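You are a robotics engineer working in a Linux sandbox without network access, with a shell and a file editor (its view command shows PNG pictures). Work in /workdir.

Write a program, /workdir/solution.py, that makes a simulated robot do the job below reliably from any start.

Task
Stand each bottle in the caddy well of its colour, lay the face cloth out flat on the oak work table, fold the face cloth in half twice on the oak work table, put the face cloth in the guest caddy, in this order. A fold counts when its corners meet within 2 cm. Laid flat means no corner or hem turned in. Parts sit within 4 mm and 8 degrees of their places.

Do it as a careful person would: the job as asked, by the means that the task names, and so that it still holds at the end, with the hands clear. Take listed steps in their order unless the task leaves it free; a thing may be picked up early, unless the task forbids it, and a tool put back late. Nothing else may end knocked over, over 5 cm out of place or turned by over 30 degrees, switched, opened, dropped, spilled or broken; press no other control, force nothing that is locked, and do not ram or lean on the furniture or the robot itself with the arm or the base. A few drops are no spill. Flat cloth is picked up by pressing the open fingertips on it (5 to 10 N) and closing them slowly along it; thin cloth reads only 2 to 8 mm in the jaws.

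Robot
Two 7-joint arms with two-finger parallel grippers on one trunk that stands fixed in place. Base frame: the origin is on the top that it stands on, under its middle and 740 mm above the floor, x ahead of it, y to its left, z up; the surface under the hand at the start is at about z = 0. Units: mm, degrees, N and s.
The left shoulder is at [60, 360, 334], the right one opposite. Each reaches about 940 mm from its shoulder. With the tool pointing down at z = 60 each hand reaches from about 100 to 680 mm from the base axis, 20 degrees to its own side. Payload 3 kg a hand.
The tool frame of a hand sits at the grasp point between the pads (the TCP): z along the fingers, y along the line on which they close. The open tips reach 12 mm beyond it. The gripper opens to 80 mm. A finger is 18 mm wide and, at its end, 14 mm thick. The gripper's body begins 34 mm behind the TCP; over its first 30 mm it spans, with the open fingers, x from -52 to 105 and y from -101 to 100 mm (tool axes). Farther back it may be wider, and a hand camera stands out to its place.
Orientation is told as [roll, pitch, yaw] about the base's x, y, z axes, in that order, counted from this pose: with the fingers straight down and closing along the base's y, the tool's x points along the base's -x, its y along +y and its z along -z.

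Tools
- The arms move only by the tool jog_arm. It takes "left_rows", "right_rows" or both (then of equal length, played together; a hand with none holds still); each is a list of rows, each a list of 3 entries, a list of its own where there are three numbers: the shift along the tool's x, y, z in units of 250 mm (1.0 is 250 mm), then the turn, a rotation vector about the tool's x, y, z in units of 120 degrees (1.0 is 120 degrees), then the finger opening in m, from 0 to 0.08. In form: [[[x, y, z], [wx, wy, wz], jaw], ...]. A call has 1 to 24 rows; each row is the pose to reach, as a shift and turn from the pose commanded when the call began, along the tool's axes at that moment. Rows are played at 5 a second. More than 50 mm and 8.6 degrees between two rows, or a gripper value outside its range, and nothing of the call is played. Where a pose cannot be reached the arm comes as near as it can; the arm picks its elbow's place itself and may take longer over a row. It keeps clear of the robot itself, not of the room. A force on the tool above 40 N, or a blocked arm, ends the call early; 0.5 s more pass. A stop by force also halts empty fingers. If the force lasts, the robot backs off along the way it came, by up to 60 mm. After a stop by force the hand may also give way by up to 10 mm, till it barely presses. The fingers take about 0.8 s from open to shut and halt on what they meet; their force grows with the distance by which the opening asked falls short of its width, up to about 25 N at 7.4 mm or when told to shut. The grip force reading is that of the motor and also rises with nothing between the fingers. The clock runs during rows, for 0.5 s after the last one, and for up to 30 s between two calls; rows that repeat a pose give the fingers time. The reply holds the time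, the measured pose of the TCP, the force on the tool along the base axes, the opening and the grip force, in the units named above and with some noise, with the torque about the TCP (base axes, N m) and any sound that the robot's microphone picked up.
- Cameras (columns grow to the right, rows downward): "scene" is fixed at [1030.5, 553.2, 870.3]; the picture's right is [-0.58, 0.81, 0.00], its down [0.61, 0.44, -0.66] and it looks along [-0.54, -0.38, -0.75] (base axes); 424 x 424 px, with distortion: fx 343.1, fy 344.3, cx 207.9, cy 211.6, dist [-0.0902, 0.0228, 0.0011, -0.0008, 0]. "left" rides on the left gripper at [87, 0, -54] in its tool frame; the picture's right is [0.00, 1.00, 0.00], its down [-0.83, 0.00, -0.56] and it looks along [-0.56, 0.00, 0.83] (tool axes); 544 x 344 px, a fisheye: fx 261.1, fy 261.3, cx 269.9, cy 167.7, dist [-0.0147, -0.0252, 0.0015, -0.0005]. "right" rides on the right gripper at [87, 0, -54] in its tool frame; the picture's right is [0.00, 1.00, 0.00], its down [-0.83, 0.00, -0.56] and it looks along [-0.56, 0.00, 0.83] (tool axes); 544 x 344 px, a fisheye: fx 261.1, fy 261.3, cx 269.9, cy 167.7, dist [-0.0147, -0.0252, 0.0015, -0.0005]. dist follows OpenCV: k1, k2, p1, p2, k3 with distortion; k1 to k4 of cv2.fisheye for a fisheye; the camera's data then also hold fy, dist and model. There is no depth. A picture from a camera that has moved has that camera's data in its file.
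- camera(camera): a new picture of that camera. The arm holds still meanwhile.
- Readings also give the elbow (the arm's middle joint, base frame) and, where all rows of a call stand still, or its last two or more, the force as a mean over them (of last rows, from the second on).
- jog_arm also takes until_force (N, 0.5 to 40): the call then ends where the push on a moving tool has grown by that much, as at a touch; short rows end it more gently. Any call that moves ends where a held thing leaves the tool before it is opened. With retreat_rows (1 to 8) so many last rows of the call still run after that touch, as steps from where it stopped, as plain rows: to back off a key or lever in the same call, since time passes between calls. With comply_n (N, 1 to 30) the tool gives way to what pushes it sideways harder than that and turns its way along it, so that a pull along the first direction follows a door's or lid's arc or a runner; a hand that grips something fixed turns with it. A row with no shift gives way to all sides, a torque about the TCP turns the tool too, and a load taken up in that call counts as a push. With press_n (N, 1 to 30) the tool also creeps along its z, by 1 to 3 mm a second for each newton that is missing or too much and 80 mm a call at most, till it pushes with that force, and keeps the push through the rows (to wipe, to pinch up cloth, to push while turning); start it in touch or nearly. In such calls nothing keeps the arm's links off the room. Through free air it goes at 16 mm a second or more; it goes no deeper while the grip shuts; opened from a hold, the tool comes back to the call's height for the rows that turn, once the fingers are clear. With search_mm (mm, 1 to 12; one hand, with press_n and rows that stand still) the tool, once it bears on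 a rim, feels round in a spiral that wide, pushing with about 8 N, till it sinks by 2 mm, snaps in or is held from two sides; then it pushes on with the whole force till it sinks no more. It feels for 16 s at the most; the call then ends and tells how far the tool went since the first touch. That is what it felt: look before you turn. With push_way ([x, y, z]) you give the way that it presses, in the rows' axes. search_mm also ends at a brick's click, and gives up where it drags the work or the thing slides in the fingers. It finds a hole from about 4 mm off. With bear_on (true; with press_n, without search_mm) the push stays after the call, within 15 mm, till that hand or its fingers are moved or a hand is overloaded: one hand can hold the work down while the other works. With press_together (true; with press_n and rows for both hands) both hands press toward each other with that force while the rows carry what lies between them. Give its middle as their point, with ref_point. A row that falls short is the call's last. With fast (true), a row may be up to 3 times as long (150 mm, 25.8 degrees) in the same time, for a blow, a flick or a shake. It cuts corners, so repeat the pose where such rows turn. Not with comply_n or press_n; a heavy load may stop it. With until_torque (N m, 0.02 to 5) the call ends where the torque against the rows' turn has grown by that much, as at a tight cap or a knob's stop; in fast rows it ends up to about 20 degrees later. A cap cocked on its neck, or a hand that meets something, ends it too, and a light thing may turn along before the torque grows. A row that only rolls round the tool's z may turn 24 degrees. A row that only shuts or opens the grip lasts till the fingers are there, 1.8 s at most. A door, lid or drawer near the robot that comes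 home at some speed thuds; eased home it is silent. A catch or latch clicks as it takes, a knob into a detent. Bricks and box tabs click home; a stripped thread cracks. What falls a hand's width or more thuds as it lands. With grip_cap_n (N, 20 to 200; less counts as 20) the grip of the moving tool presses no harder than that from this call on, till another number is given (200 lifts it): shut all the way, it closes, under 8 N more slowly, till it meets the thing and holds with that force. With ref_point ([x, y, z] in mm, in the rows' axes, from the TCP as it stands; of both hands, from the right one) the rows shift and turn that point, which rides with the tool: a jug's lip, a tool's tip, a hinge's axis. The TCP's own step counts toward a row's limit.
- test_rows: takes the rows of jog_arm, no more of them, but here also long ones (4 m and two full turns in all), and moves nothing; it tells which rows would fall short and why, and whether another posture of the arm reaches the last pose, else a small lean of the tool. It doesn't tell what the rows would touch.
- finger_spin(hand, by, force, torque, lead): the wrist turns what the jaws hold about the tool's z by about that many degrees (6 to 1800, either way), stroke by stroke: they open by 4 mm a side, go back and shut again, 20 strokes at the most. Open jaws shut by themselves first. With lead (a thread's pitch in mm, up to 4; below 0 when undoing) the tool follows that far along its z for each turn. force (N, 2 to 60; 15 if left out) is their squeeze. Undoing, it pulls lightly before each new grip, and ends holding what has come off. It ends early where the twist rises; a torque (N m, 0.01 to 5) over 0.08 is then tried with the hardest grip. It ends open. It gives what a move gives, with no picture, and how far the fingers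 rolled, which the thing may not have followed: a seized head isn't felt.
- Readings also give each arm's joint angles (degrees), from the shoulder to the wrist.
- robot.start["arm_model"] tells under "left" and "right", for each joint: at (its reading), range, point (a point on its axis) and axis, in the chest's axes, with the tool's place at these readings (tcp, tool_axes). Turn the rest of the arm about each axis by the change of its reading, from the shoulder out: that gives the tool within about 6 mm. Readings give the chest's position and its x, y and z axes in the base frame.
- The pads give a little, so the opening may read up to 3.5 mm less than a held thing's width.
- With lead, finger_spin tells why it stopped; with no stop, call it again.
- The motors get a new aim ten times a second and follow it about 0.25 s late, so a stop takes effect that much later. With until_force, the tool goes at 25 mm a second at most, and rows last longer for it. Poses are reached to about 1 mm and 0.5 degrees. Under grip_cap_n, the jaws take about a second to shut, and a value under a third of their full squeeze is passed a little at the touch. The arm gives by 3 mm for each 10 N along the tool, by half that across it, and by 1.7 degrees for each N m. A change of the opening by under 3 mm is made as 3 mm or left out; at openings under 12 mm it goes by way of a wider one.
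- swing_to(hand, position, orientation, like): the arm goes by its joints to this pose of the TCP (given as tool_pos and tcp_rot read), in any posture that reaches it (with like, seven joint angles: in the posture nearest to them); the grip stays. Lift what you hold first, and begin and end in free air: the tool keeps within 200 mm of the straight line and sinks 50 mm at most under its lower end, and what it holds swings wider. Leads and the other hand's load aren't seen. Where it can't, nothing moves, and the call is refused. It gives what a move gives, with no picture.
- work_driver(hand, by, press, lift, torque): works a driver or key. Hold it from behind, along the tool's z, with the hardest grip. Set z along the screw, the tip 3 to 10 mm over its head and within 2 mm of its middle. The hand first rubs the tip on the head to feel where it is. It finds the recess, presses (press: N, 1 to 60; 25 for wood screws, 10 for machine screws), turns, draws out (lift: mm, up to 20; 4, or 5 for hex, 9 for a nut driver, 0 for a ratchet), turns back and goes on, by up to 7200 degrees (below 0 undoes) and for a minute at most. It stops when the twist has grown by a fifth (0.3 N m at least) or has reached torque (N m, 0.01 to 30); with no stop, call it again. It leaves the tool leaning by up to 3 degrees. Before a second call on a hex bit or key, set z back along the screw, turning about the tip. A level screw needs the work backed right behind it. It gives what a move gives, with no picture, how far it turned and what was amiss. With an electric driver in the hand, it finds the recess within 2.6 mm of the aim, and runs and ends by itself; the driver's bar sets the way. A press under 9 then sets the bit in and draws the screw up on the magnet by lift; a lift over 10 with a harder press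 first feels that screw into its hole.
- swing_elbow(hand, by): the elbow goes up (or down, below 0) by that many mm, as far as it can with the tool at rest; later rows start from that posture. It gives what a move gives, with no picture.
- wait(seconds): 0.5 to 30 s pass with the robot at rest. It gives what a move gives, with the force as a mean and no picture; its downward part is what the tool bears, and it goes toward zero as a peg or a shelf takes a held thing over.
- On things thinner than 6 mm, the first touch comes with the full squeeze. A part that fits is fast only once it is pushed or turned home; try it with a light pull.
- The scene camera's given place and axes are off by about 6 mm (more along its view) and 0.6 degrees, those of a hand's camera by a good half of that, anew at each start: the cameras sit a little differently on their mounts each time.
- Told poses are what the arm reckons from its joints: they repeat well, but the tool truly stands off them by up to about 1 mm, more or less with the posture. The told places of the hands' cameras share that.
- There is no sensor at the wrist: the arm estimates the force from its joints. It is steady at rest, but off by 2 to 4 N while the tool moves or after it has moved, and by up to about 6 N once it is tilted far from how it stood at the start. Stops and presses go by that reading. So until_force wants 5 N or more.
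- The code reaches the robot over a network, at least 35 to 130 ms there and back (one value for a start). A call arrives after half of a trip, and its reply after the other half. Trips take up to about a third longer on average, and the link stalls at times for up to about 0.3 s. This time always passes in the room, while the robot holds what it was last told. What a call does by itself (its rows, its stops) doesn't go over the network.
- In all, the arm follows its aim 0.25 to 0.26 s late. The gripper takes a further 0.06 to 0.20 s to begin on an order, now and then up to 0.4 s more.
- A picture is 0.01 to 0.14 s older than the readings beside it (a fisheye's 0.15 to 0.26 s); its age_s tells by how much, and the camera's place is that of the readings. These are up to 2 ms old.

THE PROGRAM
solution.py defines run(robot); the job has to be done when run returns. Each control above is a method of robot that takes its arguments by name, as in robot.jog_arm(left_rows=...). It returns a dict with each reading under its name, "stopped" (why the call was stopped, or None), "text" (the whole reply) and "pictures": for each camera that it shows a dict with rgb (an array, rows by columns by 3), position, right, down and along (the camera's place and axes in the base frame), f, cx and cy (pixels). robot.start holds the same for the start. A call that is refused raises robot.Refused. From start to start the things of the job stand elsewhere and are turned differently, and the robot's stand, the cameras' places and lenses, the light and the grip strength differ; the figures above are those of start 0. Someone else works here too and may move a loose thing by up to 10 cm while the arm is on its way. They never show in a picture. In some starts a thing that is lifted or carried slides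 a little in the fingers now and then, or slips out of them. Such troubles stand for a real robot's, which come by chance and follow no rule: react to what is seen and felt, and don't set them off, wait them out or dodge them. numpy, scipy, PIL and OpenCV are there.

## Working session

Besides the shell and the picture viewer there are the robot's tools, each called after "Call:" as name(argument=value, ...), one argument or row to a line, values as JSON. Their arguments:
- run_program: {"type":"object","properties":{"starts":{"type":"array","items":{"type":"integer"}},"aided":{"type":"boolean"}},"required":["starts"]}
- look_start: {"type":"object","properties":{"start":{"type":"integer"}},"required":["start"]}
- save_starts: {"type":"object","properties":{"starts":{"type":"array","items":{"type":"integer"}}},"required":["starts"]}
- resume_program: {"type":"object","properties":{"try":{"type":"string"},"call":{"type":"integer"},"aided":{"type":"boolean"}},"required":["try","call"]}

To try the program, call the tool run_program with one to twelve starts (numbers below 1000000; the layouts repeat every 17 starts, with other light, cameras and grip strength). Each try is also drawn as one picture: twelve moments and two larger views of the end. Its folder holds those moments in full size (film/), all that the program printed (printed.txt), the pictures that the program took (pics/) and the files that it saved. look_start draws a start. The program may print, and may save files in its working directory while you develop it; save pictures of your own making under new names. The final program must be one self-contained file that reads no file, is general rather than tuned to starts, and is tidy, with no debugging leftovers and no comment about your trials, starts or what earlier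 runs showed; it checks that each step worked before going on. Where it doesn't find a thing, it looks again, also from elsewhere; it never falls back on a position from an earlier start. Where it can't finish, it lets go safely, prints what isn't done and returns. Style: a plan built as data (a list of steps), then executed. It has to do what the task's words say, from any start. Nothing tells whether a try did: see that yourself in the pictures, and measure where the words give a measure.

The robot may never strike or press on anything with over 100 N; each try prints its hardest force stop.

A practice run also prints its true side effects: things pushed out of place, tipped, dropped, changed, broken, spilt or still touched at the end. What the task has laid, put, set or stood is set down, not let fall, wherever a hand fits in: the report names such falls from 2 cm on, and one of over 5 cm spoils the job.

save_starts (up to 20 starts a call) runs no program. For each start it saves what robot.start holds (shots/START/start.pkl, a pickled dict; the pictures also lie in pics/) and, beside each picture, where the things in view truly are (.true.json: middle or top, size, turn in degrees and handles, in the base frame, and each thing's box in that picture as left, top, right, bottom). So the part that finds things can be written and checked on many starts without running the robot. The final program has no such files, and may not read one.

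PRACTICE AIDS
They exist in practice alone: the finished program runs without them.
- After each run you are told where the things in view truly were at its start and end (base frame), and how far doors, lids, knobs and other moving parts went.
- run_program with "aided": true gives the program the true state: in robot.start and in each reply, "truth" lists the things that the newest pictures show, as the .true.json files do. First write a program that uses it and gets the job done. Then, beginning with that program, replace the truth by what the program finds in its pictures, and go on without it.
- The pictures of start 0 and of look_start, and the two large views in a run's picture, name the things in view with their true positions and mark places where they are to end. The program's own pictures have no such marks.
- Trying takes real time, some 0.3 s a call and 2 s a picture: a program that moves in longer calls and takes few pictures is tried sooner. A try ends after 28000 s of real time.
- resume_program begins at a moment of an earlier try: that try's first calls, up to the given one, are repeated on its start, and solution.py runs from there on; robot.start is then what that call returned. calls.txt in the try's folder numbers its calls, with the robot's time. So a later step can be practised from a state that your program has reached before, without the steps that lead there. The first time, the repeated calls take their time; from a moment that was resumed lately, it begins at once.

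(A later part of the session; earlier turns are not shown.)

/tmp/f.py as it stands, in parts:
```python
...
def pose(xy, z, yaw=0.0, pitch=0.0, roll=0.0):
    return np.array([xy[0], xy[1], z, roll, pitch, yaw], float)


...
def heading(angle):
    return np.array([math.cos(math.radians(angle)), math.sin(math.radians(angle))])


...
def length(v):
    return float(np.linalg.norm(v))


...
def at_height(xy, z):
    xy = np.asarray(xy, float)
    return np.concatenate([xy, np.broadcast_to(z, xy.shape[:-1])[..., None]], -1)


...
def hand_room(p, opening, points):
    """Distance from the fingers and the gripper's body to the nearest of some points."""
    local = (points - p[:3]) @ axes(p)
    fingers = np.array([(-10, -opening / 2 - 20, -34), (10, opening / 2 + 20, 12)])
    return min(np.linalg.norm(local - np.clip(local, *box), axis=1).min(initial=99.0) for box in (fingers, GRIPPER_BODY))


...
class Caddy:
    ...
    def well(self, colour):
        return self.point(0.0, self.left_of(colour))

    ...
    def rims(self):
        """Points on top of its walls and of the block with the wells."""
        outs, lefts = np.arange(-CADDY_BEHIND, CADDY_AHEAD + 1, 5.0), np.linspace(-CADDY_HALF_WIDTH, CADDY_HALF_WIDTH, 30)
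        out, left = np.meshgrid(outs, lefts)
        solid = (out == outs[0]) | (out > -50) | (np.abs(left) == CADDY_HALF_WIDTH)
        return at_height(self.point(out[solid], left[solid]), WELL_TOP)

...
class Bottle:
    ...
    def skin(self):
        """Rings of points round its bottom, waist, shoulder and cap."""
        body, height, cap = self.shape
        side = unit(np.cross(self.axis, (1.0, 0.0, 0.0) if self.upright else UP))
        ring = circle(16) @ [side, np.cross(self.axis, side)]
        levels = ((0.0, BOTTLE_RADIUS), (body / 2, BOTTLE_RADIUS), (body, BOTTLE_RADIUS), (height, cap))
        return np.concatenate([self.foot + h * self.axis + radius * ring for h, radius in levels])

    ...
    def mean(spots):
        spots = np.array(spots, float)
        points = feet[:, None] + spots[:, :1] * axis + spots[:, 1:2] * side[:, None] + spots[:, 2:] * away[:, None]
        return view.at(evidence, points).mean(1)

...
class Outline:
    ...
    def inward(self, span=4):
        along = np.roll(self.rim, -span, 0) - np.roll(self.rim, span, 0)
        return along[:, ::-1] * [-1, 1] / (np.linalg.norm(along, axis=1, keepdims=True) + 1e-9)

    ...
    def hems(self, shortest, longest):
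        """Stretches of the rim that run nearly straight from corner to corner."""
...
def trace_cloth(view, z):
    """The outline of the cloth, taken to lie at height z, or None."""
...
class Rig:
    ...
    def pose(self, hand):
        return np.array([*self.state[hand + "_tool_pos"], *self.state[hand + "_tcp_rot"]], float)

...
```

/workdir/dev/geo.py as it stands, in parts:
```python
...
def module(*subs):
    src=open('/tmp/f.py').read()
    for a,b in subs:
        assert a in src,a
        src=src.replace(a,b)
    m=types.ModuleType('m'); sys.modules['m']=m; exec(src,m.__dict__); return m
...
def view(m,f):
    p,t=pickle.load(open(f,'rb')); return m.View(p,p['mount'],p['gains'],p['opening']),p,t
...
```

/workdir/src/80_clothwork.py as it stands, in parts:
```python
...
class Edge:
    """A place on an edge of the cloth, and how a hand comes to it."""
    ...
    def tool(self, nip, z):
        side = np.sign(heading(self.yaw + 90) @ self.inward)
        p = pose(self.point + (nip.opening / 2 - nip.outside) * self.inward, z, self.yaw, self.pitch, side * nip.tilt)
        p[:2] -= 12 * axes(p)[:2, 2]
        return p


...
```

```bash
cd /workdir; cat src/60_rig.py src/70_job.py
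```

```text
# ---------------------------------------------------------------- the robot

PARK = {"left": pose((330, 600), 330), "right": pose((430, -470), 300, 60)}


class Rig:
    """The robot, driven by poses in the base frame."""

    def __init__(self, robot):
        self.robot = robot
        self.state = dict(robot.start)
        self.jaw = {hand: 80.0 for hand in HANDS}
        self.mount = {hand: np.zeros(6) for hand in HANDS}
        self.gains = {hand: oak_gains(robot.start["pictures"][hand]["rgb"]) for hand in HANDS}

    def call(self, control, **arguments):
        reply = getattr(self.robot, control)(**arguments)
        self.state.update(reply)
        return reply

    def pose(self, hand):
        return np.array([*self.state[hand + "_tool_pos"], *self.state[hand + "_tcp_rot"]], float)

    def width(self, hand):
        return self.state[hand + "_width"]

    def look(self, hand):
        picture = self.call("camera", camera=hand)["pictures"][hand]
        return View(picture, self.mount[hand], self.gains[hand], self.width(hand))

    def play(self, tracks, **options):
        """Play lists of (pose, opening), one per hand. False if the robot stopped or fell short."""
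        for first in range(0, len(next(iter(tracks.values()))), 24):
            rows = {}
            for hand, track in tracks.items():
                here = self.pose(hand)
                back = axes(here).T
                rows[hand + "_rows"] = [
                    [(back @ (p[:3] - here[:3]) / 250).tolist(),
                     (Rotation.from_matrix(back @ axes(p)).as_rotvec(degrees=True) / 120).tolist(),
                     min(max(float(jaw), 0.0), 80.0) / 1000] for p, jaw in track[first:first + 24]]
                self.jaw[hand] = track[first:first + 24][-1][1]
            reply = self.call("jog_arm", **rows, **options)
            if "left the tool" in (reply["stopped"] or "") and "press_n" not in options:
                raise Setback("it slipped out of the fingers")
            if reply["stopped"] or "out of reach" in reply["text"]:
                return False
        return True

    def _tracks(self, goals, jaw=None, step=42.0, rest=0):
        """Rows for each named hand along straight lines through a pose or a list of poses."""
        legs = {hand: [self._unwound(hand, p) for p in (self.pose(hand), *np.atleast_2d(goal))] for hand, goal in goals.items()}
        tracks = {hand: [] for hand in goals}
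        for k in range(1, len(next(iter(legs.values())))):
            changes = [way[k] - way[k - 1] for way in legs.values()]
            count = max(1, *(math.ceil(max(length(c[:3]) / step, length(c[3:]) / 7.6)) for c in changes))
            for hand, way in legs.items():
                opening = self.jaw[hand] if jaw is None else jaw
                tracks[hand] += [(self._skirt(hand, p), opening) for p in np.linspace(way[k - 1], way[k], count + 1)[1:]]
        return {hand: track + track[-1:] * rest for hand, track in tracks.items()}

    @staticmethod
    def _unwound(hand, p):
        """The same pose with its yaw counted the way that the wrist can turn."""
        return np.array([*p[:5], azimuth(hand, p) + WRIST_MIDDLE[hand] + wrist_turn(hand, p)])

    @staticmethod
    def _skirt(hand, p):
        """Bend a path outward where it would pass too near the arm's own base."""
        p = p.copy()
        outward = unit(p[:2] - SHOULDER[hand][:2])
        while stretch(hand, p) < STRETCH[0] - 8:
            p[:2] += outward
        return p

    def move(self, goals, jaw=None, step=42.0, rest=0, **options):
        if not self.play(self._tracks(goals, jaw, step, rest), **options):
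            raise Setback("a hand was stopped on its way")

    def travel(self, goals, clearance=0.0, jaw=None, rest=2):
        """Go to poses over whatever stands lower than the TCP height `clearance`."""
        ways = {}
        for hand, goal in goals.items():
            here = self.pose(hand)
            if length(goal[:2] - here[:2]) < 25:
                ways[hand] = np.linspace(here, goal, 4)[1:] if len(goals) > 1 else [goal]
            else:
                ways[hand] = [raised(here, max(clearance - here[2], 0)), raised(goal, max(clearance - goal[2], 0)), goal]
        self.move(ways, jaw=jaw, rest=rest)

    def settle(self, hand, goal, within=0.3):
        """Take out what is left of a small position error."""
        for _ in range(3):
            if length(self.pose(hand)[:3] - goal[:3]) <= within:
                return
            self.move({hand: goal}, rest=2)

    def grip(self, hands, opening):
        self.play({hand: [(self.pose(hand), opening)] * 3 for hand in hands})

    def touch(self, hand, goal, force=6.0, step=5.0):
        """Move gently toward a pose; True if something stopped the hand."""
        return not self.play(self._tracks({hand: goal}, step=step), until_force=force)

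    def let_go(self):
        """Lower whatever the hands still hold until it is borne, open the fingers and lift the hands."""
        for hand in HANDS:
            if self.jaw[hand] == 0:
                if self.width(hand) > 2 and self.pose(hand)[2] > 20:
                    with suppress(Setback):
                        self.touch(hand, at_level(self.pose(hand), 20.0))
                self.grip([hand], 52)
        for hand in HANDS:
            if self.pose(hand)[2] < 140:
                with suppress(Setback):
                    self.move({hand: at_level(self.pose(hand), 150.0)})

    def park(self, hands=HANDS):
        for hand in hands:
            if not self.parked([hand]):
                self.travel({hand: PARK[hand]}, 180, rest=0)

    def parked(self, hands=HANDS):
        return all(length(self.pose(hand)[:3] - PARK[hand][:3]) < 20 for hand in hands)

    def make_way_for(self, hand):
        self.park([other for other in HANDS if other != hand])

    def look_from(self, hand, lookout):
        self.make_way_for(hand)
        self.travel({hand: lookout}, 200, jaw=80)
        return self.look(hand)


# ---------------------------------------------------------------- the job: caddy and bottles

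OVERVIEW = pose((450, -20), 330, 0, 17)
CADDY_LOOKOUTS = [pose((420, -350), 300, 0, 20), pose((470, -200), 340, 0, 25), pose((470, -480), 340, 0, 25)]
BOTTLE_LOOKOUTS = [("right", pose((400, 190), 270, 90, 0)), ("left", pose((420, 420), 260, 0, 15)),
                   ("right", pose((450, -350), 300, 0, 25)), ("right", pose((360, -80), 300, 0, 34)),
                   ("left", pose((560, 330), 300, 0, 20)), ("right", pose((560, -200), 300, 90, 20))]
GRIP_HEIGHT, HOVER, CARRY = 56.0, 122.0, 155.0
ERECTING_PITCH = -22.0      # a lying bottle gripped at this pitch can be stood up with the hand clear of the table


class BottleWork:
    def __init__(self, rig):
        self.rig = rig
        self.caddy = None
        self.loose = {}         # the bottles outside the caddy, as last seen
        self.stood = []
        self.overview = None
        self.laid_at = np.full(2, np.inf)

    def find_the_caddy(self):
        """Find the caddy; its wells also serve to correct the right camera's mount."""
        rig = self.rig
        for lookout in CADDY_LOOKOUTS:
            rig.travel({"right": lookout, "left": PARK["left"]}, 200, jaw=80)
            first = rig.look("right")
            caddy = find_caddy(first)
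            if not caddy:
                continue
            views = [first]
            for out, left, z, yaw, pitch in ((0, 0, 150, -60, 20), (15, 0, 135, 0, 0), (0, -10, 150, 90, 20), (0, 60, 125, 90, 0)):
                rig.travel({"right": pose(caddy.point(out, left), z, caddy.yaw + yaw, pitch)})
                views.append(rig.look("right"))
            result = calibrate(views, caddy)
            if result:
                rig.mount["right"], self.caddy = result
                note("calib", *result)
                return
        raise Failure("the caddy was not found")

    def follow_caddy(self):
        """Look whether the caddy still stands where it stood. Returns the picture."""
        for lookout in CADDY_LOOKOUTS:
            view = self.rig.look_from("right", lookout)
            caddy = find_caddy(view, self.caddy)
            if caddy:
                note("caddy", caddy.middle - self.caddy.middle, caddy.yaw)
                if length(caddy.middle - self.caddy.middle) > 3 or abs(caddy.yaw - self.caddy.yaw) > 2:
                    self.caddy = Caddy(caddy.middle, caddy.yaw, self.caddy.colours)
                return view
        raise Failure("the caddy was not found again")

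    def look_for_bottles(self):
        """Look round until each bottle that is still to be stood has been seen."""
        wanted = [colour for colour in HUES if colour not in self.stood and colour not in self.loose]
        best = {colour: (0.0, None) for colour in wanted}
        for hand, lookout in [("right", OVERVIEW)] + BOTTLE_LOOKOUTS:
            view = self.rig.look_from(hand, lookout)
            if lookout is OVERVIEW:
                self.overview = view
            for colour in wanted:
                found = find_bottle(view, colour, self.caddy)
                note("survey", colour, [(round(s, 2), b and b.middle[:2].round()) for s, b in found])
                best[colour] = max(best[colour], *found, key=lambda candidate: candidate[0])
            if all(score > 0.45 for score, _ in best.values()):
                break
        self.loose.update({colour: bottle for colour, (score, bottle) in best.items() if score > 0.25})
        if not self.loose:
            raise Failure("not found: the " + " and the ".join(wanted) + " bottle")

    def grips(self, bottle, obstacles):
        """Ways to grip a bottle within reach and clear of the obstacles, as (merit, hand, pose), best first."""
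        if bottle.upright:
            point = at_height(bottle.foot[:2], max(GRIP_HEIGHT, bottle.foot[2] + 48))
            turns = (0, -20, 20, -40, 40, -65, 65, -90)
            options = [(abs(turn) / 30, "right", self.caddy.yaw + 90 + turn, 0) for turn in turns]
            options += [(4 + abs(turn) / 30 + pitch / 8, hand, azimuth(hand, point) + turn, pitch)
                        for hand in HANDS for turn in turns for pitch in (0, 10, 20, 30)]
        else:
            point = bottle.foot + bottle.axis * min(bottle.shape[0] - 2, 48)
            point[2] = max(point[2], BOTTLE_RADIUS) + 2
            yaw = bearing(-bottle.axis)
            options = [(9 + pitch / 8 + 3 * (hand == "left"), hand, yaw + turn, pitch)
                       for hand in HANDS for turn in (0, 180) for pitch in (0, 20, 35)]
            if length(bottle.middle[:2] - self.laid_at) < 50:
                options.append((3, "right", yaw, ERECTING_PITCH))
        ranked = []
        for cost, hand, yaw, pitch in options:
            grip = pose(point, point[2], yaw, pitch)
            room = hand_room(grip, 52, obstacles)
            if room > 0 and reaches(hand, grip, at_level(grip, CARRY)):
                ranked.append((min(room, 7) - cost, hand, grip))
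        return sorted(ranked, key=lambda option: -option[0])

    def obstacles(self, colour):
        others = [bottle for bottle in self.loose.values() if bottle.colour != colour]
        others += [self.seated(other) for other in self.stood]
        return np.concatenate([np.zeros((0, 3))] + [bottle.skin() for bottle in others])

    def seated(self, colour):
        return Bottle(colour, at_height(self.caddy.well(colour), CADDY_FLOOR), UP)

    def easiest_bottle(self):
        merits = {}
        for colour, bottle in self.loose.items():
            for merit, _, grip in self.grips(bottle, self.obstacles(colour))[:1]:
                merits[colour] = merit - length(grip[:2] - SHOULDER["right"][:2]) / 40
        if not merits:
            self.loose.clear()
            raise Setback("no bottle is within reach")
        return max(merits, key=merits.get)

    def pick_bottle(self, colour):
        """Look closely at a bottle and grip it. Returns the hand, and the bottle in its tool's axes."""
        rig = self.rig
        bottle, sure, hand, hover, choice = self.loose.pop(colour), False, None, None, 0
        for _ in range(6):
            options = self.grips(bottle, self.obstacles(colour))
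            options = [option for option in options if option[1] == hand] or options
            if not options:
                self.loose[colour] = bottle
                raise Setback(f"the {colour} bottle is out of reach")
            grip = options[0][2]
            if sure and options[0][1] == hand and length(grip[:2] - hover[:2]) < 15:
                break
            _, hand, hover = options[choice % len(options)]
            rig.make_way_for(hand)
            rig.travel({hand: at_level(hover, HOVER)}, HOVER + 10, jaw=52)
            found, seen = examine_bottle(rig.look(hand), bottle, self.caddy)
            note("hover", colour, hand, hover[3:], found, seen and seen.middle, seen and seen.axis)
            if not seen:
                raise Setback(f"the {colour} bottle is not where it was seen")
            confirmed = choice > 0 and length(seen.foot - bottle.foot) < 7 and seen.axis @ bottle.axis > 0.95
            bottle, sure = seen, found > (0.5 if confirmed else 0.75)
            choice = 0 if sure else choice + 3
        else:
            raise Setback(f"the {colour} bottle is hard to make out")
        rig.move({hand: [at_level(grip, HOVER), raised(grip, 40)]})
        if not rig.touch(hand, grip, force=9):
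            rig.settle(hand, grip, 0.5)
        here = rig.pose(hand)
        if here[2] < grip[2] + 6:
            rig.grip([hand], 0)
        if not 22 < rig.width(hand) < 31:
            rig.grip([hand], 52)
            rig.move({hand: at_level(here, HOVER)})
            raise Setback(f"the {colour} bottle was missed")
        held = bottle.in_tool(here)
        held.foot[1] = 0.0
        held.axis = unit([held.axis[0], 0.0, held.axis[2]])
        if abs(grip[4] - ERECTING_PITCH) < 1:
            held = Bottle(colour, at_height(bottle.foot[:2], BOTTLE_RADIUS), at_height(heading(grip[5] + 180), 0.0)).in_tool(here)
        return hand, held

    def free_places(self):
        """Places on the table beside the caddy, those with most bare oak round them first."""
        grid = Grid((300.0, 720.0, -300.0, 400.0), 6.0)
        bare = cv2.blur(self.overview.at(self.overview.evidence("oak"), at_height(grid.xy, 0.0)), (3, 3)) > 0.5
        bare &= (grid.xy - self.caddy.middle) @ heading(self.caddy.yaw + 90) > CADDY_HALF_WIDTH
        for bottle in self.loose.values():
            bare &= np.linalg.norm(grid.xy - bottle.middle[:2], axis=2) > 40
        specks = cv2.morphologyEx((~bare).astype(np.uint8), cv2.MORPH_OPEN, np.ones((7, 7)))
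        room = cv2.distanceTransform(np.pad(1 - specks, 1), cv2.DIST_L2, 5)[1:-1, 1:-1] * grid.cell
        merit = np.minimum(room, 115) - 0.05 * np.linalg.norm(grid.xy - (560, 50), axis=2)
        return grid.xy.reshape(-1, 2)[np.argsort(-merit.ravel())]

    def set_down(self, hand, held):
        """Put a bottle on a free place for a better grip: upright if this grip allows it, else lying."""
        rig, here = self.rig, self.rig.pose(hand)
        upright = -30 < held.tool_pitch() < 75
        for place in self.free_places():
            away = azimuth(hand, place)
            if upright:
                goal = pose(place, 0.0, away + (165 if held.tool_pitch() > 45 else 0), held.tool_pitch())
            else:
                goal = pose(place, 0.0, away - 15 + here[5] - bearing(held.in_room(here).axis), here[4])
            goal[2] = -held.in_room(goal).skin()[:, 2].min()
            if reaches(hand, goal, at_level(goal, CARRY)) and reaches("right", pose(place, CARRY + 20), pose(place, 10.0)):
                break
        note("set down", held.colour, goal)
        rig.move({hand: [at_level(here, CARRY), at_level(goal, CARRY), raised(goal, 14)]})
        rig.touch(hand, raised(goal, -10), 6, step=3)
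        here = rig.pose(hand)
        rig.grip([hand], 52)
        back = here - np.concatenate([60 * axes(here)[:, 2], np.zeros(3)])
        rig.move({hand: [back, at_level(back, CARRY), pose(back, CARRY, here[5])]})
        self.loose[held.colour] = held.in_room(here)
        self.laid_at = place

    def look_at_held(self, held, pushed):
        """Take a picture of the bottle in the right hand and correct `held` by it. Returns the picture."""
        view = self.rig.look("right")
        fitted = fit_held_bottle(view, self.rig.pose("right"), held, pushed)
        held.foot, held.axis = fitted.foot, fitted.axis
        return view

    def seat_bottle(self, held):
        """Stand a bottle that the right hand holds in its well. False if it still holds it."""
        rig, colour, yaw = self.rig, held.colour, self.caddy.yaw + 90
        rig.travel({"right": pose(self.caddy.well(colour) + 40 * heading(yaw), CARRY, yaw)}, CARRY)
        view = self.look_at_held(held, pushed=False)
        traced = trace_well(view, self.caddy.well(colour), slack=12.0)
        note("well", colour, traced and traced[0] - self.caddy.well(colour), view.at(view.evidence(colour), self.caddy.label(self.caddy.left_of(colour))).mean())
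        if not traced or view.at(view.evidence(colour), self.caddy.label(self.caddy.left_of(colour))).mean() < 0.1:
            return False
        self.caddy.middle = self.caddy.middle + traced[0] - self.caddy.well(colour)
        foot = held.in_room(pose((0, 0), 0, yaw)).foot
        over = pose(self.caddy.well(colour) - foot[:2], WELL_TOP + 9 - foot[2], yaw)
        floor = CADDY_FLOOR - foot[2]
        rig.move({"right": [at_level(over, CARRY), over]}, rest=2)
        rig.settle("right", over, 0.25)
        rig.touch("right", at_level(over, floor - 4), 7, step=3)
        note("down", rig.pose("right")[2] - floor)
        if rig.pose("right")[2] > floor + 12:
            rig.play({"right": [(rig.pose("right"), 0)] * 24}, press_n=8, search_mm=3)
            note("search", rig.pose("right")[:2] - over[:2], rig.pose("right")[2] - floor)
            if rig.pose("right")[2] > floor + 5:
                rig.move({"right": at_level(rig.pose("right"), CARRY)}, rest=2)
                self.look_at_held(held, pushed=True)
                return False
        rig.grip(["right"], 42)
        rig.move({"right": raised(rig.pose("right"), 70)}, rest=2)
        if not self.stands_in_well(rig.look("right"), colour):
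            raise Setback(f"the {colour} bottle is not in its well")
        self.stood.append(colour)
        return True

    def stands_in_well(self, view, colour):
        bottle = self.seated(colour)
        found, fitted = fit_bottle(view, bottle, bottle.freedom()[:2], above=WELL_TOP + 4)
        cap = np.concatenate([bottle.skin()[-16:] - h * UP for h in (5.0, 10.0, 15.0)])
        coloured = view.at(view.evidence(colour), cap).mean()
        note("stands", colour, found, fitted.foot - bottle.foot, coloured)
        return coloured > (0.15 if found > 0.75 and length(fitted.foot - bottle.foot) < 5 else 0.7)

    def stand_a_bottle(self):
        """Stand the easiest of the loose bottles in its well, or put it where it can be gripped for that."""
        if len(self.loose) + len(self.stood) < len(HUES):
            self.look_for_bottles()
        hand, held = self.pick_bottle(self.easiest_bottle())
        for_the_well = hand == "right" and abs(held.tool_pitch()) < 4
        if for_the_well and self.seat_bottle(held):
            return
        self.set_down(hand, held)
        if for_the_well:
            self.follow_caddy()

    def look_over_wells(self):
        view = self.follow_caddy()
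        self.stood = [colour for colour in self.stood if self.stands_in_well(view, colour)]

    def found_caddy(self):
        return self.caddy is not None

    def have_stood(self, count):
        return len(self.stood) >= count
```

```bash
cd /workdir; cat dev/hook.py dev/d1.py dev/base.py dev/mk.sh dev/final.py dev/rec.sh dev/lg.sh; cat dev/tl.py; cat dev/edit.py
```

```text
import pickle as _pk, time as _tm
np.set_printoptions(precision=2, suppress=True, linewidth=200)
_T0 = _tm.time()
_NAMES = dict(orange='after sun', blue='bath foam', green='hand wash', pink='bath salts', purple='shampoo')
_LOG = open('log.txt', 'w')
_RIG = [None]; _N = [0]; _C = [0]
def truth(name):
    out = {}
    for t in _RIG[0].state.get('truth') or []:
        if t['name'] == name: out.update(t)
    return out
def note(*a):
    r = _RIG[0]
    extra = ''
    for x in a:
        if isinstance(x, str) and x in _NAMES:
            t = truth(_NAMES[x] + ' bottle')
            if t: extra = f"TRUE {t['centre'][:2]} {t['foot_top_z'][0]} tilt {t['tilt']}"
        if isinstance(x, str) and x == 'cloth':
            t = truth('face cloth')
            if t: extra = f"TRUE {[[int(v) for v in c] for c in t['own_corners']]} top {t['top_z']} open {t['lies_open']}"
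    print(f"[{r.state['t']:.0f}s w{_tm.time() - _T0:.0f} c{_C[0]} p{_N[0]}]", *[round(float(x), 2) if isinstance(x, (float, np.floating)) else x for x in a], extra, file=_LOG, flush=True)
_init, _call = Rig.__init__, Rig.call
def _init2(self, robot):
    _RIG[0] = self; _init(self, robot)
def _call2(self, control, **k):
    rep = _call(self, control, **k); _C[0] += 1
    if control == 'camera':
        _N[0] += 1
        cam = k['camera']; pic = dict(rep['pictures'][cam])
        if cam != 'scene': pic.update(opening=self.width(cam), mount=self.mount[cam], gains=self.gains[cam], pose=self.pose(cam), hand=cam)
        _pk.dump((pic, rep.get('truth')), open(f'p{_N[0]:03d}.pkl', 'wb'))
        cv2.imwrite(f'my_p{_N[0]:03d}.png', pic['rgb'][:, :, ::-1])
    odd = [l for l in rep['text'].split('\n') if not l.startswith(('left_', 'right_', 't:', 'chest', 'left j', 'right j')) and 'changed by as much as was asked' not in l and 'stops so far' not in l and l.strip()]
    if odd and control != 'camera': note('!', control, [o[:230] for o in odd])
    return rep
Rig.__init__, Rig.call = _init2, _call2

import os
START = int(os.getcwd().split('start')[-1].split('_')[0]) if 'start' in os.getcwd() else 0
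def gaps(tag, *a):
    t = truth('face cloth')
    if not t: return note(tag, *a)
    c = np.array(t['own_corners'], float); bay = truth('guest caddy').get('top', [0, 0, 0])
    g = [c[1] - c[0], c[2] - c[3]] if tag == 'FOLD1' else list(c[1:] - c[0]) + [round(max(length(p[:2] - q[:2]) for p in c for q in c))]
    note(tag, *g, '|', *a, *(['mid', np.array(t['centre'][:2]) - bay[:2], 'bay', bay[:2], 'top', t['top_z']] if tag == 'STOWED' else []))
# drops the cloth once, to try the recovery
_move = Rig.move
import inspect
_FAULT = [('lay_out', 2, HANDS, 1.0), ('lay_out', 2, ('left',), 0.9), ('fold_once', 1, ('right',), 0.45), ('fold_again', 1, ('right',), 0.55),
          ('stow', 1, ('right',), 0.6), ('caddy', 0, (), 0)][START % 6]
_seen = [0]
def _move2(self, goals, jaw=None, step=42.0, rest=0, **options):
    where, nth, hands, share = _FAULT
    if inspect.stack()[1].function == where:
        _seen[0] += 1
        if _seen[0] == nth:
            tracks = self._tracks(goals, jaw, step, 0)
            self.play({h: t[:max(1, int(share * len(t)))] for h, t in tracks.items()})
            self.play({h: [(self.pose(h), 40)] * 4 + [(raised(self.pose(h), 40), 40)] + [(raised(self.pose(h), 80), 40)] * 2 for h in hands})
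            self.grip(hands, 0)
            note('FAULT', _FAULT, 'cloth')
            raise Setback("it slipped out of the fingers")
    return _move(self, goals, jaw, step, rest, **options)
Rig.move = _move2
_in = ClothWork.is_in_caddy
def _in2(self):
    ok = _in(self)
    if _FAULT[0] == 'caddy' and not _seen[0]:
        _seen[0] = 1; note('FAULT', _FAULT)
        q = ClothWork.is_quartered; n = [0]
        def q2(self):
            n[0] += 1
            return q(self) and n[0] > 2
        ClothWork.is_quartered = q2
        return False
    return ok
ClothWork.is_in_caddy = _in2
WORK_BESIDE = 315.0
def peek(r, tag, *a, cam='right'):
    r.call('camera', camera=cam); gaps(tag, *a)
def own(): return np.array(truth('face cloth')['own_corners'], float)
def prepare(robot):
    rig = Rig(robot); job = BottleWork(rig); cloth = ClothWork(rig, job)
    job.find_the_caddy(); cloth.survey()
    for _ in range(4):
        cloth.spread()
        if cloth.lies_flat(): break
    cloth.fold_once(); cloth.is_halved(); cloth.fold_again(); cloth.is_quartered()
    return rig, job, cloth
#!/bin/bash
cd /workdir; { cat src/*.py dev/hook.py; for n in "$@"; do cat dev/$n.py; done; } > solution.py; python3 -m py_compile solution.py
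"""Build the final program: the sources without the logging lines."""
import glob, re, ast, sys
text = ''.join(open(f).read() for f in sorted(glob.glob('/workdir/src/*.py')))
text = re.sub(r'(?m)^\s*?(note|gaps|peek)\(.*\n', '', text) if False else ''.join(l for l in text.splitlines(True) if not re.match(r'\s*(note|gaps|peek)\(', l))
text = re.sub(r'ok = (self\.survey\(\d+\)\.is_rectangle\(.*\))\n\s+return ok\n', r'return \1\n', text)
text = re.sub(r'ok = (self\.survey\(\d+\)\.is_rectangle\(.*\))\n\s+return ok and', r'return \1 and', text)
ast.parse(text)
open(sys.argv[1] if len(sys.argv) > 1 else '/workdir/solution.py', 'w').write(text)
#!/bin/bash
# rec.sh PREFIX START FROM-REGEX N
sed -n "/$3/,\$p" /workdir/runs/$1_start$2/log.txt | grep -vE "there|caddy \[|AGAIN" | sed -E 's/quad \[\[.*\]\] (\[[^]]*\] [0-9.]+) cloth/quad \1/; s/ w[0-9]+ c[0-9]+//; s/ +/ /g; s/(corner.*) cloth TRUE.*/\1/; s/([0-9])\.[0-9]{2}([] ])/\1\2/g; s/jog_arm //; s/approached as far as the arm can: //; s/, ([0-9-])/,\1/g; s/the commanded pose is now the measured one//' | cut -c1-${5:-190} | head -${4:-30}
#!/bin/bash
for d in $(ls -d /workdir/runs/$1* | sort -V); do echo "== ${d##*/}"; cut -d' ' -f5- $d/log.txt | grep -E "${2:-.}" | sed -E 's/\. / /g; s/\.\]/]/g; s/ +/ /g; s/\[ /[/g' | cut -c1-${3:-170}; done
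import sys,glob,re,numpy as np
nums=lambda s:[float(x) for x in re.findall(r'-?\d+\.?\d*',s)]
print('       per stage: c1-c0 | c2-c3 | half-half')
for pre in sys.argv[1:]:
  for d in sorted(glob.glob(f'/workdir/runs/{pre}*'),key=lambda d:int(d.split('start')[-1])):
    st={}; w=[]; var=''
    for l in open(d+'/log.txt'):
        m=re.search(r'\] (FOLD1|FOLD2|NIP|LAID|BACK|STOWED|nip|VAR) (.*)',l)
        if not m: continue
        if m.group(1)=='nip': w.append(nums(m.group(2))[1::2]); continue
        if m.group(1)=='VAR': var=m.group(2)[:40]; continue
        st.setdefault(m.group(1),nums(m.group(2)))
    s=f"{d.split('start')[-1]:>4}"
    f=lambda v:f'{v[0]:3.0f},{v[1]:3.0f}'
    if 'FOLD1' in st: s+=f" F1 {f(st['FOLD1'][:2])} {f(st['FOLD1'][3:5])}"
    for k in ('FOLD2','LAID','STOWED'):
        if k in st:
            g=np.array(st[k][:9]).reshape(3,3); s+=f" |{k[0]} {f(g[0])} {f(g[1]-g[2])} {f((g[1]+g[2]-g[0])/2)} ={st[k][9]:2.0f}"
    print(s,' '.join('/'.join(f'{x:.0f}' for x in a) for a in w[1:]))
def edit(path,*pairs):
    s=open('/workdir/'+path).read()
    for a,b in pairs:
        assert s.count(a)==1,(s.count(a),a)
        s=s.replace(a,b)
    open('/workdir/'+path,'w').write(s)
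```

```bash
cd /workdir; sed -n 1,75p src/30_caddy.py; ls runs | tail -30; ls runs/038_start315 | head -20
```

```text
# ---------------------------------------------------------------- the caddy

@dataclass
class Caddy:
    middle: np.ndarray      # the middle well
    yaw: float              # from the cloth bay toward the wells
    colours: list           # of the wells, from right to left

    def point(self, out, left):
        return self.middle + np.multiply.outer(out, heading(self.yaw)) + np.multiply.outer(left, heading(self.yaw + 90))

    def left_of(self, colour):
        return (self.colours.index(colour) - 2) * WELL_PITCH

    def well(self, colour):
        return self.point(0.0, self.left_of(colour))

    @property
    def bay(self):
        return self.point(-BAY_BEHIND, 0.0)

    def label(self, left):
        """Points on the label of the well that lies so far to the left."""
        out, aside = np.meshgrid(np.linspace(-9, 9, 5) - LABEL_BEHIND, np.linspace(-15, 15, 7))
        return at_height(self.point(out, left + aside), WELL_TOP)

    def rims(self):
        """Points on top of its walls and of the block with the wells."""
        outs, lefts = np.arange(-CADDY_BEHIND, CADDY_AHEAD + 1, 5.0), np.linspace(-CADDY_HALF_WIDTH, CADDY_HALF_WIDTH, 30)
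        out, left = np.meshgrid(outs, lefts)
        solid = (out == outs[0]) | (out > -50) | (np.abs(left) == CADDY_HALF_WIDTH)
        return at_height(self.point(out[solid], left[solid]), WELL_TOP)

    def local(self, places):
        return (places - self.middle) @ heading(self.yaw), (places - self.middle) @ heading(self.yaw + 90)

    def on_well_block(self, places):
        out, left = self.local(places)
        return (np.abs(out + 12) < 48) & (np.abs(left) < 135)

    def in_bay(self, places):
        out, left = self.local(places)
        return (np.abs(out + BAY_BEHIND) < CADDY_BEHIND - BAY_BEHIND) & (np.abs(left) < CADDY_HALF_WIDTH)


def find_caddy(view, near=None):
    """The row of five coloured labels with the wells beside it, or None. `near` is where it last stood."""
    grid = Grid(TABLE_AREA, 2.0)
    top = at_height(grid.xy, WELL_TOP)
    shares = [cv2.blur(view.at(view.evidence(colour), top), (7, 7)) for colour in HUES]
    light = view.at(view.log.mean(2), top)
    hollow = np.clip(cv2.blur(light, (21, 21)) - cv2.blur(light, (9, 9)), 0, 0.3)
    hollow *= cv2.erode(view.at(view.clear, top), np.ones((21, 21)))
    places = grid.xy[cv2.dilate(np.max(shares, axis=0), np.ones((5, 5))) > 0.3]
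    yaws = np.arange(-180.0, 180.0, 3.0)
    if near:
        places = places[np.linalg.norm(places - near.middle, axis=1) < 170]
        yaws = near.yaw + np.arange(-45.0, 46.0, 3.0)
    if not len(places):
        return None
    lefts, best = np.arange(-2, 3) * WELL_PITCH, (0.0, None, None)
    for yaw in yaws:
        row = places[:, None] + np.multiply.outer(lefts, heading(yaw + 90))
        labels = np.minimum(np.dstack([grid.at(share, row) for share in shares]), 0.6)
        score = np.minimum(labels.max(2).sum(1), labels.max(1).sum(1))
        score += 2 * grid.at(hollow, row + LABEL_BEHIND * heading(yaw)).sum(1)
        if score.max() > best[0]:
            best = (score.max(), places[score.argmax()], yaw)
    if best[0] < (1.7 if near else 3.4):
        return None
    caddy = Caddy(best[1] + LABEL_BEHIND * heading(best[2]), best[2], [])
    caddy = centre_on_labels(view, caddy)
    misfit = [[np.median(np.abs(wrap(view.at(view.hue, caddy.label(left)) - hue))) for hue in HUES.values()] for left in lefts]
036_start3
036_start4
036_start5
036_start6
036_start7
036_start8
037_start300
037_start301
037_start302
037_start303
037_start304
037_start305
037_start306
037_start307
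037_start308
037_start309
037_start310
037_start311
038_start312
038_start313
038_start314
038_start315
038_start316
038_start317
038_start318
038_start319
038_start320
038_start321
038_start322
038_start323
calls.txt
film
film.png
log.txt
my_p001.png
my_p002.png
my_p003.png
my_p004.png
my_p005.png
my_p006.png
my_p007.png
my_p008.png
my_p009.png
my_p010.png
my_p011.png
my_p012.png
my_p013.png
my_p014.png
my_p015.png
my_p016.png
```

```bash
cd /workdir; python3 dev/tl.py 037; cat dev/geo.py; dev/lg.sh 037 "hem |corner |slide " 110 | head -70
```

```text
       per stage: c1-c0 | c2-c3 | half-half
 300 F1  -2,  5  -4, 11 |F  -2,  6  -4, 10   0, 10 =18 |S   5,  1   4, 12  -2,  4 =13 3/4 7 12
 301 F1  -1,  6  -4, 10 |F  -2,  6  -3, 11   4,  8 =17 |S   6,  1   4, 16   1, -2 =16 6/7 8 12
 302 
 303 F1  -2,  2  -2, 11 |F  -2,  2   0,  9   1,  6 =12 |S   5,  0   7, 15   1,  2 =17 7/8 7 11
 304 F1   1,  6  -3, 15 |F   3,  7  -4, -1   4,  6 =13 |S   3, -8  -2,  0   2,  6 =10 3/7 6 10
 305 F1   1,  4  -2, 10 |F   1,  4  -2,  9   6, 10 =18 |S   1, -2   2, 15  -2,  4 =15 8/4 6 13
 306 F1   0,  5  -4, 15 |F  -1,  5  -8,  3   2,  8 =12 |S   4,  9  -4,  5   0,  4 =11 3/4 9 11
 307 F1   1,  5  -6, 13 |F   0,  6  -7,  8   2,  8 =15 |S   4,  0  -2, 13   3,  0 =13 3/7 7 11
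 308 F1   0,  6 -15, 11 |F   0,  6 -18,  5   8, 10 =20 |S   1,  4 -19,  1   6,  2 =19 3/7 7 10
 309 F1   0,  4  -3, 11 |F   0,  4  -4,  5   6, 10 =16 |S   5,  1   3, 12   6,  6 =16 8/6 7 10
 310 F1   5,  6  -4, 11 |F   4,  7  -4,  6   3,  8 =14 |S   8,  3   5, 15  -2, -3 =16 3/6 7 11
 311 F1  -2,  3  -3, 12 |F  -2,  3   1,  9   2,  6 =12 |S   5, -4   7, 13   0,  6 =15 3/7 8 10
import re,glob,sys,pickle,numpy as np,types
np.set_printoptions(precision=2,suppress=True,linewidth=200)
nums=lambda s:[float(x) for x in re.findall(r'-?\d+\.?\d*(?:e-?\d+)?',s)]
NAMES = dict(orange='after sun', blue='bath foam', green='hand wash', pink='bath salts', purple='shampoo')
def module(*subs):
    src=open('/tmp/f.py').read()
    for a,b in subs:
        assert a in src,a
        src=src.replace(a,b)
    m=types.ModuleType('m'); sys.modules['m']=m; exec(src,m.__dict__); return m
def cases(*pres):
  out=[]
  for pre in pres:
   for d in sorted(glob.glob(f'/workdir/runs/{pre}_*')):
    last=None
    for l in open(d+'/log.txt'):
        k=int(re.search(r' p(\d+)\]',l).group(1)); l=l.split('] ',1)[1]
        if l.startswith('hover') and 'TRUE' in l and 'None' not in l:
            v=nums(l)
            if len(v)<14: continue
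            last=dict(c=l.split()[1],hand=l.split()[2],yaw=v[2],mid=np.array(v[4:7]),true=np.array(v[10:12]),z=v[12],tilt=v[13],start=d.split('start')[-1],hover=f'{d}/p{k:03d}.pkl')
        if l.startswith('held') and last and 'held' not in last: last['held']=f'{d}/p{k:03d}.pkl'; last['shift']=nums(l)[1]
        if l.startswith('down') and last and 'held' in last and 'down' not in last:
            last['down']=nums(l)[0]; out.append(last)
  return out
def view(m,f):
    p,t=pickle.load(open(f,'rb')); return m.View(p,p['mount'],p['gains'],p['opening']),p,t
if __name__=='__main__':
  C=cases('037','021')
  for name,subs in [('base',[]),('lin',[("sample(np.sqrt(view.rgb),","sample(view.rgb / 20,")]),
     ('sq',[("sample(np.sqrt(view.rgb),","sample(view.rgb**1.5 / 300,")])]:
    m=module(*subs); R=[]
    for r in C:
        v,p,t=view(m,r['hover']); h=32 if r['c']=='pink' else 39
        b=m.Bottle(r['c'],r['mid']-(0,0,h),m.UP); f,b=m.fit_bottle(v,b,b.freedom(),(4,2.5))
        a=np.radians(r['yaw']); X=-np.array([np.cos(a),np.sin(a)])
        R.append((r['c'],(b.foot[:2]-r['true'])@X,b.foot[2]-r['z'],f))
    print(name)
    for c in NAMES:
        s=np.array([x[1:] for x in R if x[0]==c]); print('  ',c,s.mean(0),s.std(0))
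== 037_start300
hem [284.02 126.14] [223.84 -152.27] False 
slide left [302.8 -23.63 20 0 0 -12.2 ] [420 24.73 20 0 0 0 ] 
hem [378.52 170.98] [362.36 -115.62] True 
slide left [448.55 112.76 20 0 0 -0.26] [291.02 -85.27 20 0 0 0.05] 
== 037_start301
hem [302.11 49.83] [234.88 -227.74] False 
slide left [317.09 -100.73 20 0 0 -13.61] [420 -78.31 20 0 0 0 ] 
hem [381.73 69.93] [358.56 -215.21] True 
slide left [447.35 18.55 20 0 0 -2.07] [289.78 -188.31 20 0 0 0.03] 
== 037_start302
== 037_start303
hem [323.05 150.39] [308.28 -134.15] True 
slide left [452.45 122.92 20 0 0 -0.54] [288.73 -89.39 20 0 0 0.02] 
== 037_start304
hem [313.83 89.79] [259.4 -189.54] False 
slide left [335.7 -59.44 20 0 0 -11.03] [420 -74.6 20 0 0 -0 ] 
hem [380.21 71.76] [360.29 -213.21] True 
slide left [453.94 27.51 20 0 0 -3.99] [292.09 -184.6 20 0 0 0.08] 
== 037_start305
hem [342.43 161.81] [288.7 -118.22] True 
slide left [444.66 126.54 20 0 0 -3.17] [290.62 -85.16 20 0 0 -0.15] 
== 037_start306
hem [386.95 148.95] [328.52 -129.81] True 
slide left [448 119.17 20 0 0 -1.84] [340.65 -86.49 20 0 0 -0.06] 
== 037_start307
hem [281.42 10.68] [216.89 -264.58] False 
slide left [297.84 -138.36 20 0 0 -13.19] [420 -78.56 20 0 0 -0 ] 
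hem [379.97 69.06] [359.98 -217.7 ] True 
slide left [457.06 21.45 20 0 0 -2.48] [291.72 -188.56 20 0 0 0.1 ] 
== 037_start308
hem [346.73 63.81] [269.55 -208.06] False 
slide left [356.24 -85.78 20 0 0 -15.85] [420 -29.61 20 0 0 -0 ] 
hem [384.25 117.13] [361.95 -169.5 ] True 
slide left [445.71 64.34 20 0 0 -5.71] [342.75 -139.61 20 0 0 0.16] 
== 037_start309
hem [296.69 129.36] [218.53 -145.42] False 
slide left [305.7 -21.71 20 0 0 -15.88] [420 -25.01 20 0 0 0 ] 
hem [377.96 121.17] [358.66 -162.31] True 
slide left [447.44 70.08 20 0 0 -0.88] [290.33 -135.01 20 0 0 -0.16] 
== 037_start310
hem [365.32 65.61] [333.34 -217.28] False 
slide left [399.01 -81.45 20 0 0 -6.45] [420 -76.37 20 0 0 -0 ] 
hem [378.34 70.1 ] [361.17 -216.3 ] True 
slide left [451.15 20.21 20 0 0 -1.36] [339.72 -186.37 20 0 0 0.2 ] 
== 037_start311
hem [332.91 151.46] [244.44 -120.72] False 
slide left [336.22 -0.08 20 0 0 -18.01] [420 -27.22 20 0 0 -0 ] 
hem [380.92 118.71] [361.06 -165.67] True 
slide left [454.02 71.95 20 0 0 -0.25] [343.87 -137.3 20 0 0 -1.53] 
```

```bash
cd /workdir; python3 dev/final.py /tmp/f.py; cat > dev/hj.py <<'E'
import sys; sys.path.insert(0,'/workdir/dev')
from geo import *
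m=module()
for d in sorted(glob.glob('/workdir/runs/03[78]_*')):
    seen=set(); n=0
    for l in open(d+'/log.txt'):
        k=int(re.search(r' p(\d+)\]',l).group(1)); t=l.split('] ',1)[1]
        if t.startswith('FAULT'): break
        if t.startswith('hem') and k not in seen:
            seen.add(k)
            v,p,tr=view(m,f'{d}/p{k:03d}.pkl'); o=m.trace_cloth(v,6.0)
            chord=(np.roll(o.rim,-10,0)+np.roll(o.rim,10,0))/2; jut=((chord-o.rim)*o.inward(10)).sum(1)
            s=''
            for h in sorted(o.hems(190,350),key=lambda r:r[:,0].mean()):
                js=[jut[np.linalg.norm(o.rim-e,axis=1).argmin()] for e in (h[0],h[-1])]
                s+=f" | x{h[:,0].mean():.0f} L{m.length(h[-1]-h[0]):.0f} j{js[0]:.0f},{js[1]:.0f}"
            print(d[-3:],s)
E
python3 dev/hj.py
```

```text
300  | x250 L285 j10,12 | x367 L301 j13,10
300  | x363 L287 j10,12 | x489 L302 j13,10
301  | x265 L286 j10,12 | x382 L300 j13,10
301  | x363 L286 j10,12 | x488 L302 j13,10
303  | x312 L285 j10,12 | x438 L300 j12,10
304  | x284 L285 j9,12 | x403 L300 j12,10
304  | x364 L286 j9,13 | x488 L304 j13,10
305  | x312 L285 j9,12 | x433 L299 j12,10
306  | x354 L285 j9,11 | x475 L299 j13,11
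307  | x246 L283 j10,12 | x362 L298 j13,10
307  | x363 L287 j10,12 | x488 L300 j12,10
308  | x306 L283 j10,12 | x421 L298 j13,10
308  | x365 L288 j10,13 | x491 L299 j13,10
309  | x254 L286 j9,12 | x369 L300 j12,10
309  | x362 L284 j10,12 | x487 L302 j13,10
310  | x346 L285 j10,11 | x470 L300 j13,10
310  | x362 L287 j10,12 | x489 L302 j13,10
311  | x285 L286 j9,12 | x399 L300 j12,10
311  | x365 L285 j10,12 | x489 L302 j13,10
312  | x314 L287 j10,12 | x434 L300 j13,10
312  | x363 L287 j10,12 | x488 L300 j13,10
313  | x276 L285 j10,12 | x395 L300 j13,10
313  | x362 L287 j10,12 | x487 L302 j13,10
314  | x315 L286 j9,12 | x436 L300 j12,10
314  | x362 L285 j10,12 | x487 L302 j13,10
315  | x261 L286 j9,12 | x378 L300 j13,10
315  | x362 L283 j10,12 | x487 L305 j13,10
316  | x261 L286 j10,12 | x380 L298 j13,10
316  | x363 L286 j10,12 | x487 L304 j13,10
317  | x250 L286 j10,12 | x367 L301 j13,10
317  | x363 L286 j10,12 | x488 L302 j13,10
318  | x266 L286 j10,12 | x383 L300 j13,10
318  | x364 L285 j10,12 | x489 L304 j13,10
319  | x294 L286 j10,12 | x413 L300 j13,10
319  | x362 L285 j10,12 | x488 L302 j13,10
320  | x314 L285 j10,12 | x439 L300 j13,10
321  | x283 L285 j9,12 | x402 L300 j12,10
321  | x363 L285 j10,12 | x488 L304 j13,10
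322  | x313 L286 j9,12 | x433 L300 j13,10
323  | x354 L284 j10,12 | x475 L300 j13,10
```

```bash
cd /workdir; cat > dev/room.py <<'E'
import sys; sys.path.insert(0,'/workdir/dev')
from geo import *
m=module()
for bx in (290,340):
  c=m.Caddy(np.array([bx+155.,-325.]),0.0,['orange','green','blue','purple','pink'][::-1])
  ob=np.concatenate([m.Bottle(k,m.at_height(c.well(k),5.),m.UP).skin() for k in c.colours]); rim=c.rims()
  R=lambda p,o:(round(m.hand_room(p,o,ob),1),round(m.hand_room(p,o,rim),1))
  left=m.heading(90)
  print('bay',bx,'fold2',[(dy,R(m.Edge(np.array([416.,-325+dy]),left,0).tool(m.TWO_LAYERS,15),48)) for dy in (190,200,205,210,215,220)])
  print(' stow',[(dy,R(m.Edge(np.array([bx,-325.+dy-78]),left,0,20).tool(m.TWO_LAYERS,15),48)) for dy in (270,240,220,200,150,100,60,40,20,0)])
  print(' stow z22',[(dy,R(m.Edge(np.array([bx,-325.+dy-78]),left,0,20).tool(m.TWO_LAYERS,22),48)) for dy in (270,240,220,200,150,100,60,40,20,0)])
  print(' slide end',R(m.pose((bx,-85),20),80))
  print(' hem',R(m.Edge(np.array([362.,-325+350-125]),m.heading(0),90).tool(m.TOP_LAYER,15),42),'fold1 end',R(m.pose((375,-325+350-121),28,90),64))
E
python3 dev/room.py; grep -h "nip\|!" runs/038_start315/log.txt | cut -c1-200 | tail -12
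```

```text
bay 290 fold2 [(190, (np.float64(0.0), np.float64(5.5))), (200, (np.float64(6.5), np.float64(5.2))), (205, (np.float64(11.4), np.float64(5.2))), (210, (np.float64(16.4), np.float64(8.5))), (215, (np.float64(21.3), np.float64(13.0))), (220, (np.float64(26.2), np.float64(17.7)))]
 stow [(270, (np.float64(57.2), np.float64(0.0))), (240, (np.float64(57.2), np.float64(0.0))), (220, (np.float64(57.2), np.float64(0.0))), (200, (np.float64(57.2), np.float64(0.0))), (150, (np.float64(57.2), np.float64(0.0))), (100, (np.float64(57.2), np.float64(12.7))), (60, (np.float64(57.2), np.float64(8.6))), (40, (np.float64(57.2), np.float64(0.0))), (20, (np.float64(57.2), np.float64(0.0))), (0, (np.float64(57.2), np.float64(0.0)))]
 stow z22 [(270, (np.float64(59.7), np.float64(0.0))), (240, (np.float64(59.6), np.float64(0.2))), (220, (np.float64(59.6), np.float64(0.0))), (200, (np.float64(59.6), np.float64(0.0))), (150, (np.float64(59.6), np.float64(0.0))), (100, (np.float64(59.6), np.float64(19.7))), (60, (np.float64(59.6), np.float64(9.7))), (40, (np.float64(59.6), np.float64(0.0))), (20, (np.float64(59.6), np.float64(0.0))), (0, (np.float64(59.6), np.float64(1.3)))]
 slide end (np.float64(99.0), np.float64(34.7))
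 hem (np.float64(18.3), np.float64(21.4)) fold1 end (np.float64(22.3), np.float64(34.9))
bay 340 fold2 [(190, (np.float64(15.2), np.float64(5.5))), (200, (np.float64(20.2), np.float64(5.2))), (205, (np.float64(23.2), np.float64(5.2))), (210, (np.float64(26.7), np.float64(8.5))), (215, (np.float64(30.6), np.float64(13.0))), (220, (np.float64(34.8), np.float64(17.7)))]
 stow [(270, (np.float64(57.2), np.float64(0.0))), (240, (np.float64(57.2), np.float64(0.0))), (220, (np.float64(57.2), np.float64(0.0))), (200, (np.float64(57.2), np.float64(0.0))), (150, (np.float64(57.2), np.float64(0.0))), (100, (np.float64(57.2), np.float64(12.7))), (60, (np.float64(57.2), np.float64(8.6))), (40, (np.float64(57.2), np.float64(0.0))), (20, (np.float64(57.2), np.float64(0.0))), (0, (np.float64(57.2), np.float64(0.0)))]
 stow z22 [(270, (np.float64(59.7), np.float64(0.0))), (240, (np.float64(59.6), np.float64(0.2))), (220, (np.float64(59.6), np.float64(0.0))), (200, (np.float64(59.6), np.float64(0.0))), (150, (np.float64(59.6), np.float64(0.0))), (100, (np.float64(59.6), np.float64(19.7))), (60, (np.float64(59.6), np.float64(9.7))), (40, (np.float64(59.6), np.float64(0.0))), (20, (np.float64(59.6), np.float64(0.0))), (0, (np.float64(59.6), np.float64(1.3)))]
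 slide end (np.float64(99.0), np.float64(34.7))
 hem (np.float64(27.1), np.float64(21.4)) fold1 end (np.float64(27.1), np.float64(34.9))
[308s w647 c156 p34] nip [(19.3, 5.4), (26.7, 4.0)] 
[347s w722 c170 p36] nip [(15.8, 2.9)] 
[393s w810 c187 p38] nip [(20.2, 3.6)] 
[411s w863 c193 p38] ! jog_arm ['left hand out of reach, approached as far as the arm can: row 5 (row 5: joint 3, 7 at its end (1 is at the shoulder); short by 7.0 mm and 1.0 degrees)'] 
[441s w915 c203 p40] nip [(18.4, 4.3)] 
[482s w1019 c217 p42] nip [(17.0, 5.4), (19.9, 6.1)] 
[527s w1139 c232 p44] nip [(15.1, 5.4), (16.2, 5.4)] 
[562s w1235 c246 p46] nip [(17.9, 2.9), (15.8, 8.3)] 
[587s w1287 c257 p48] nip [(19.3, 0.0)] 
[604s w1321 c268 p51] nip [(22.0, 0.0)] 
[615s w1343 c277 p54] ! jog_arm ['stopped in row 2 (right hand): the force on the tool passed its limit at 40 N (the readings are from after the stop); the commanded pose is now the measured one'] 
[624s w1358 c285 p57] ! jog_arm ['stopped in row 2 (right hand): the force on the tool passed its limit at 40 N (the readings are from after the stop); the commanded pose is now the measured one'] 
```

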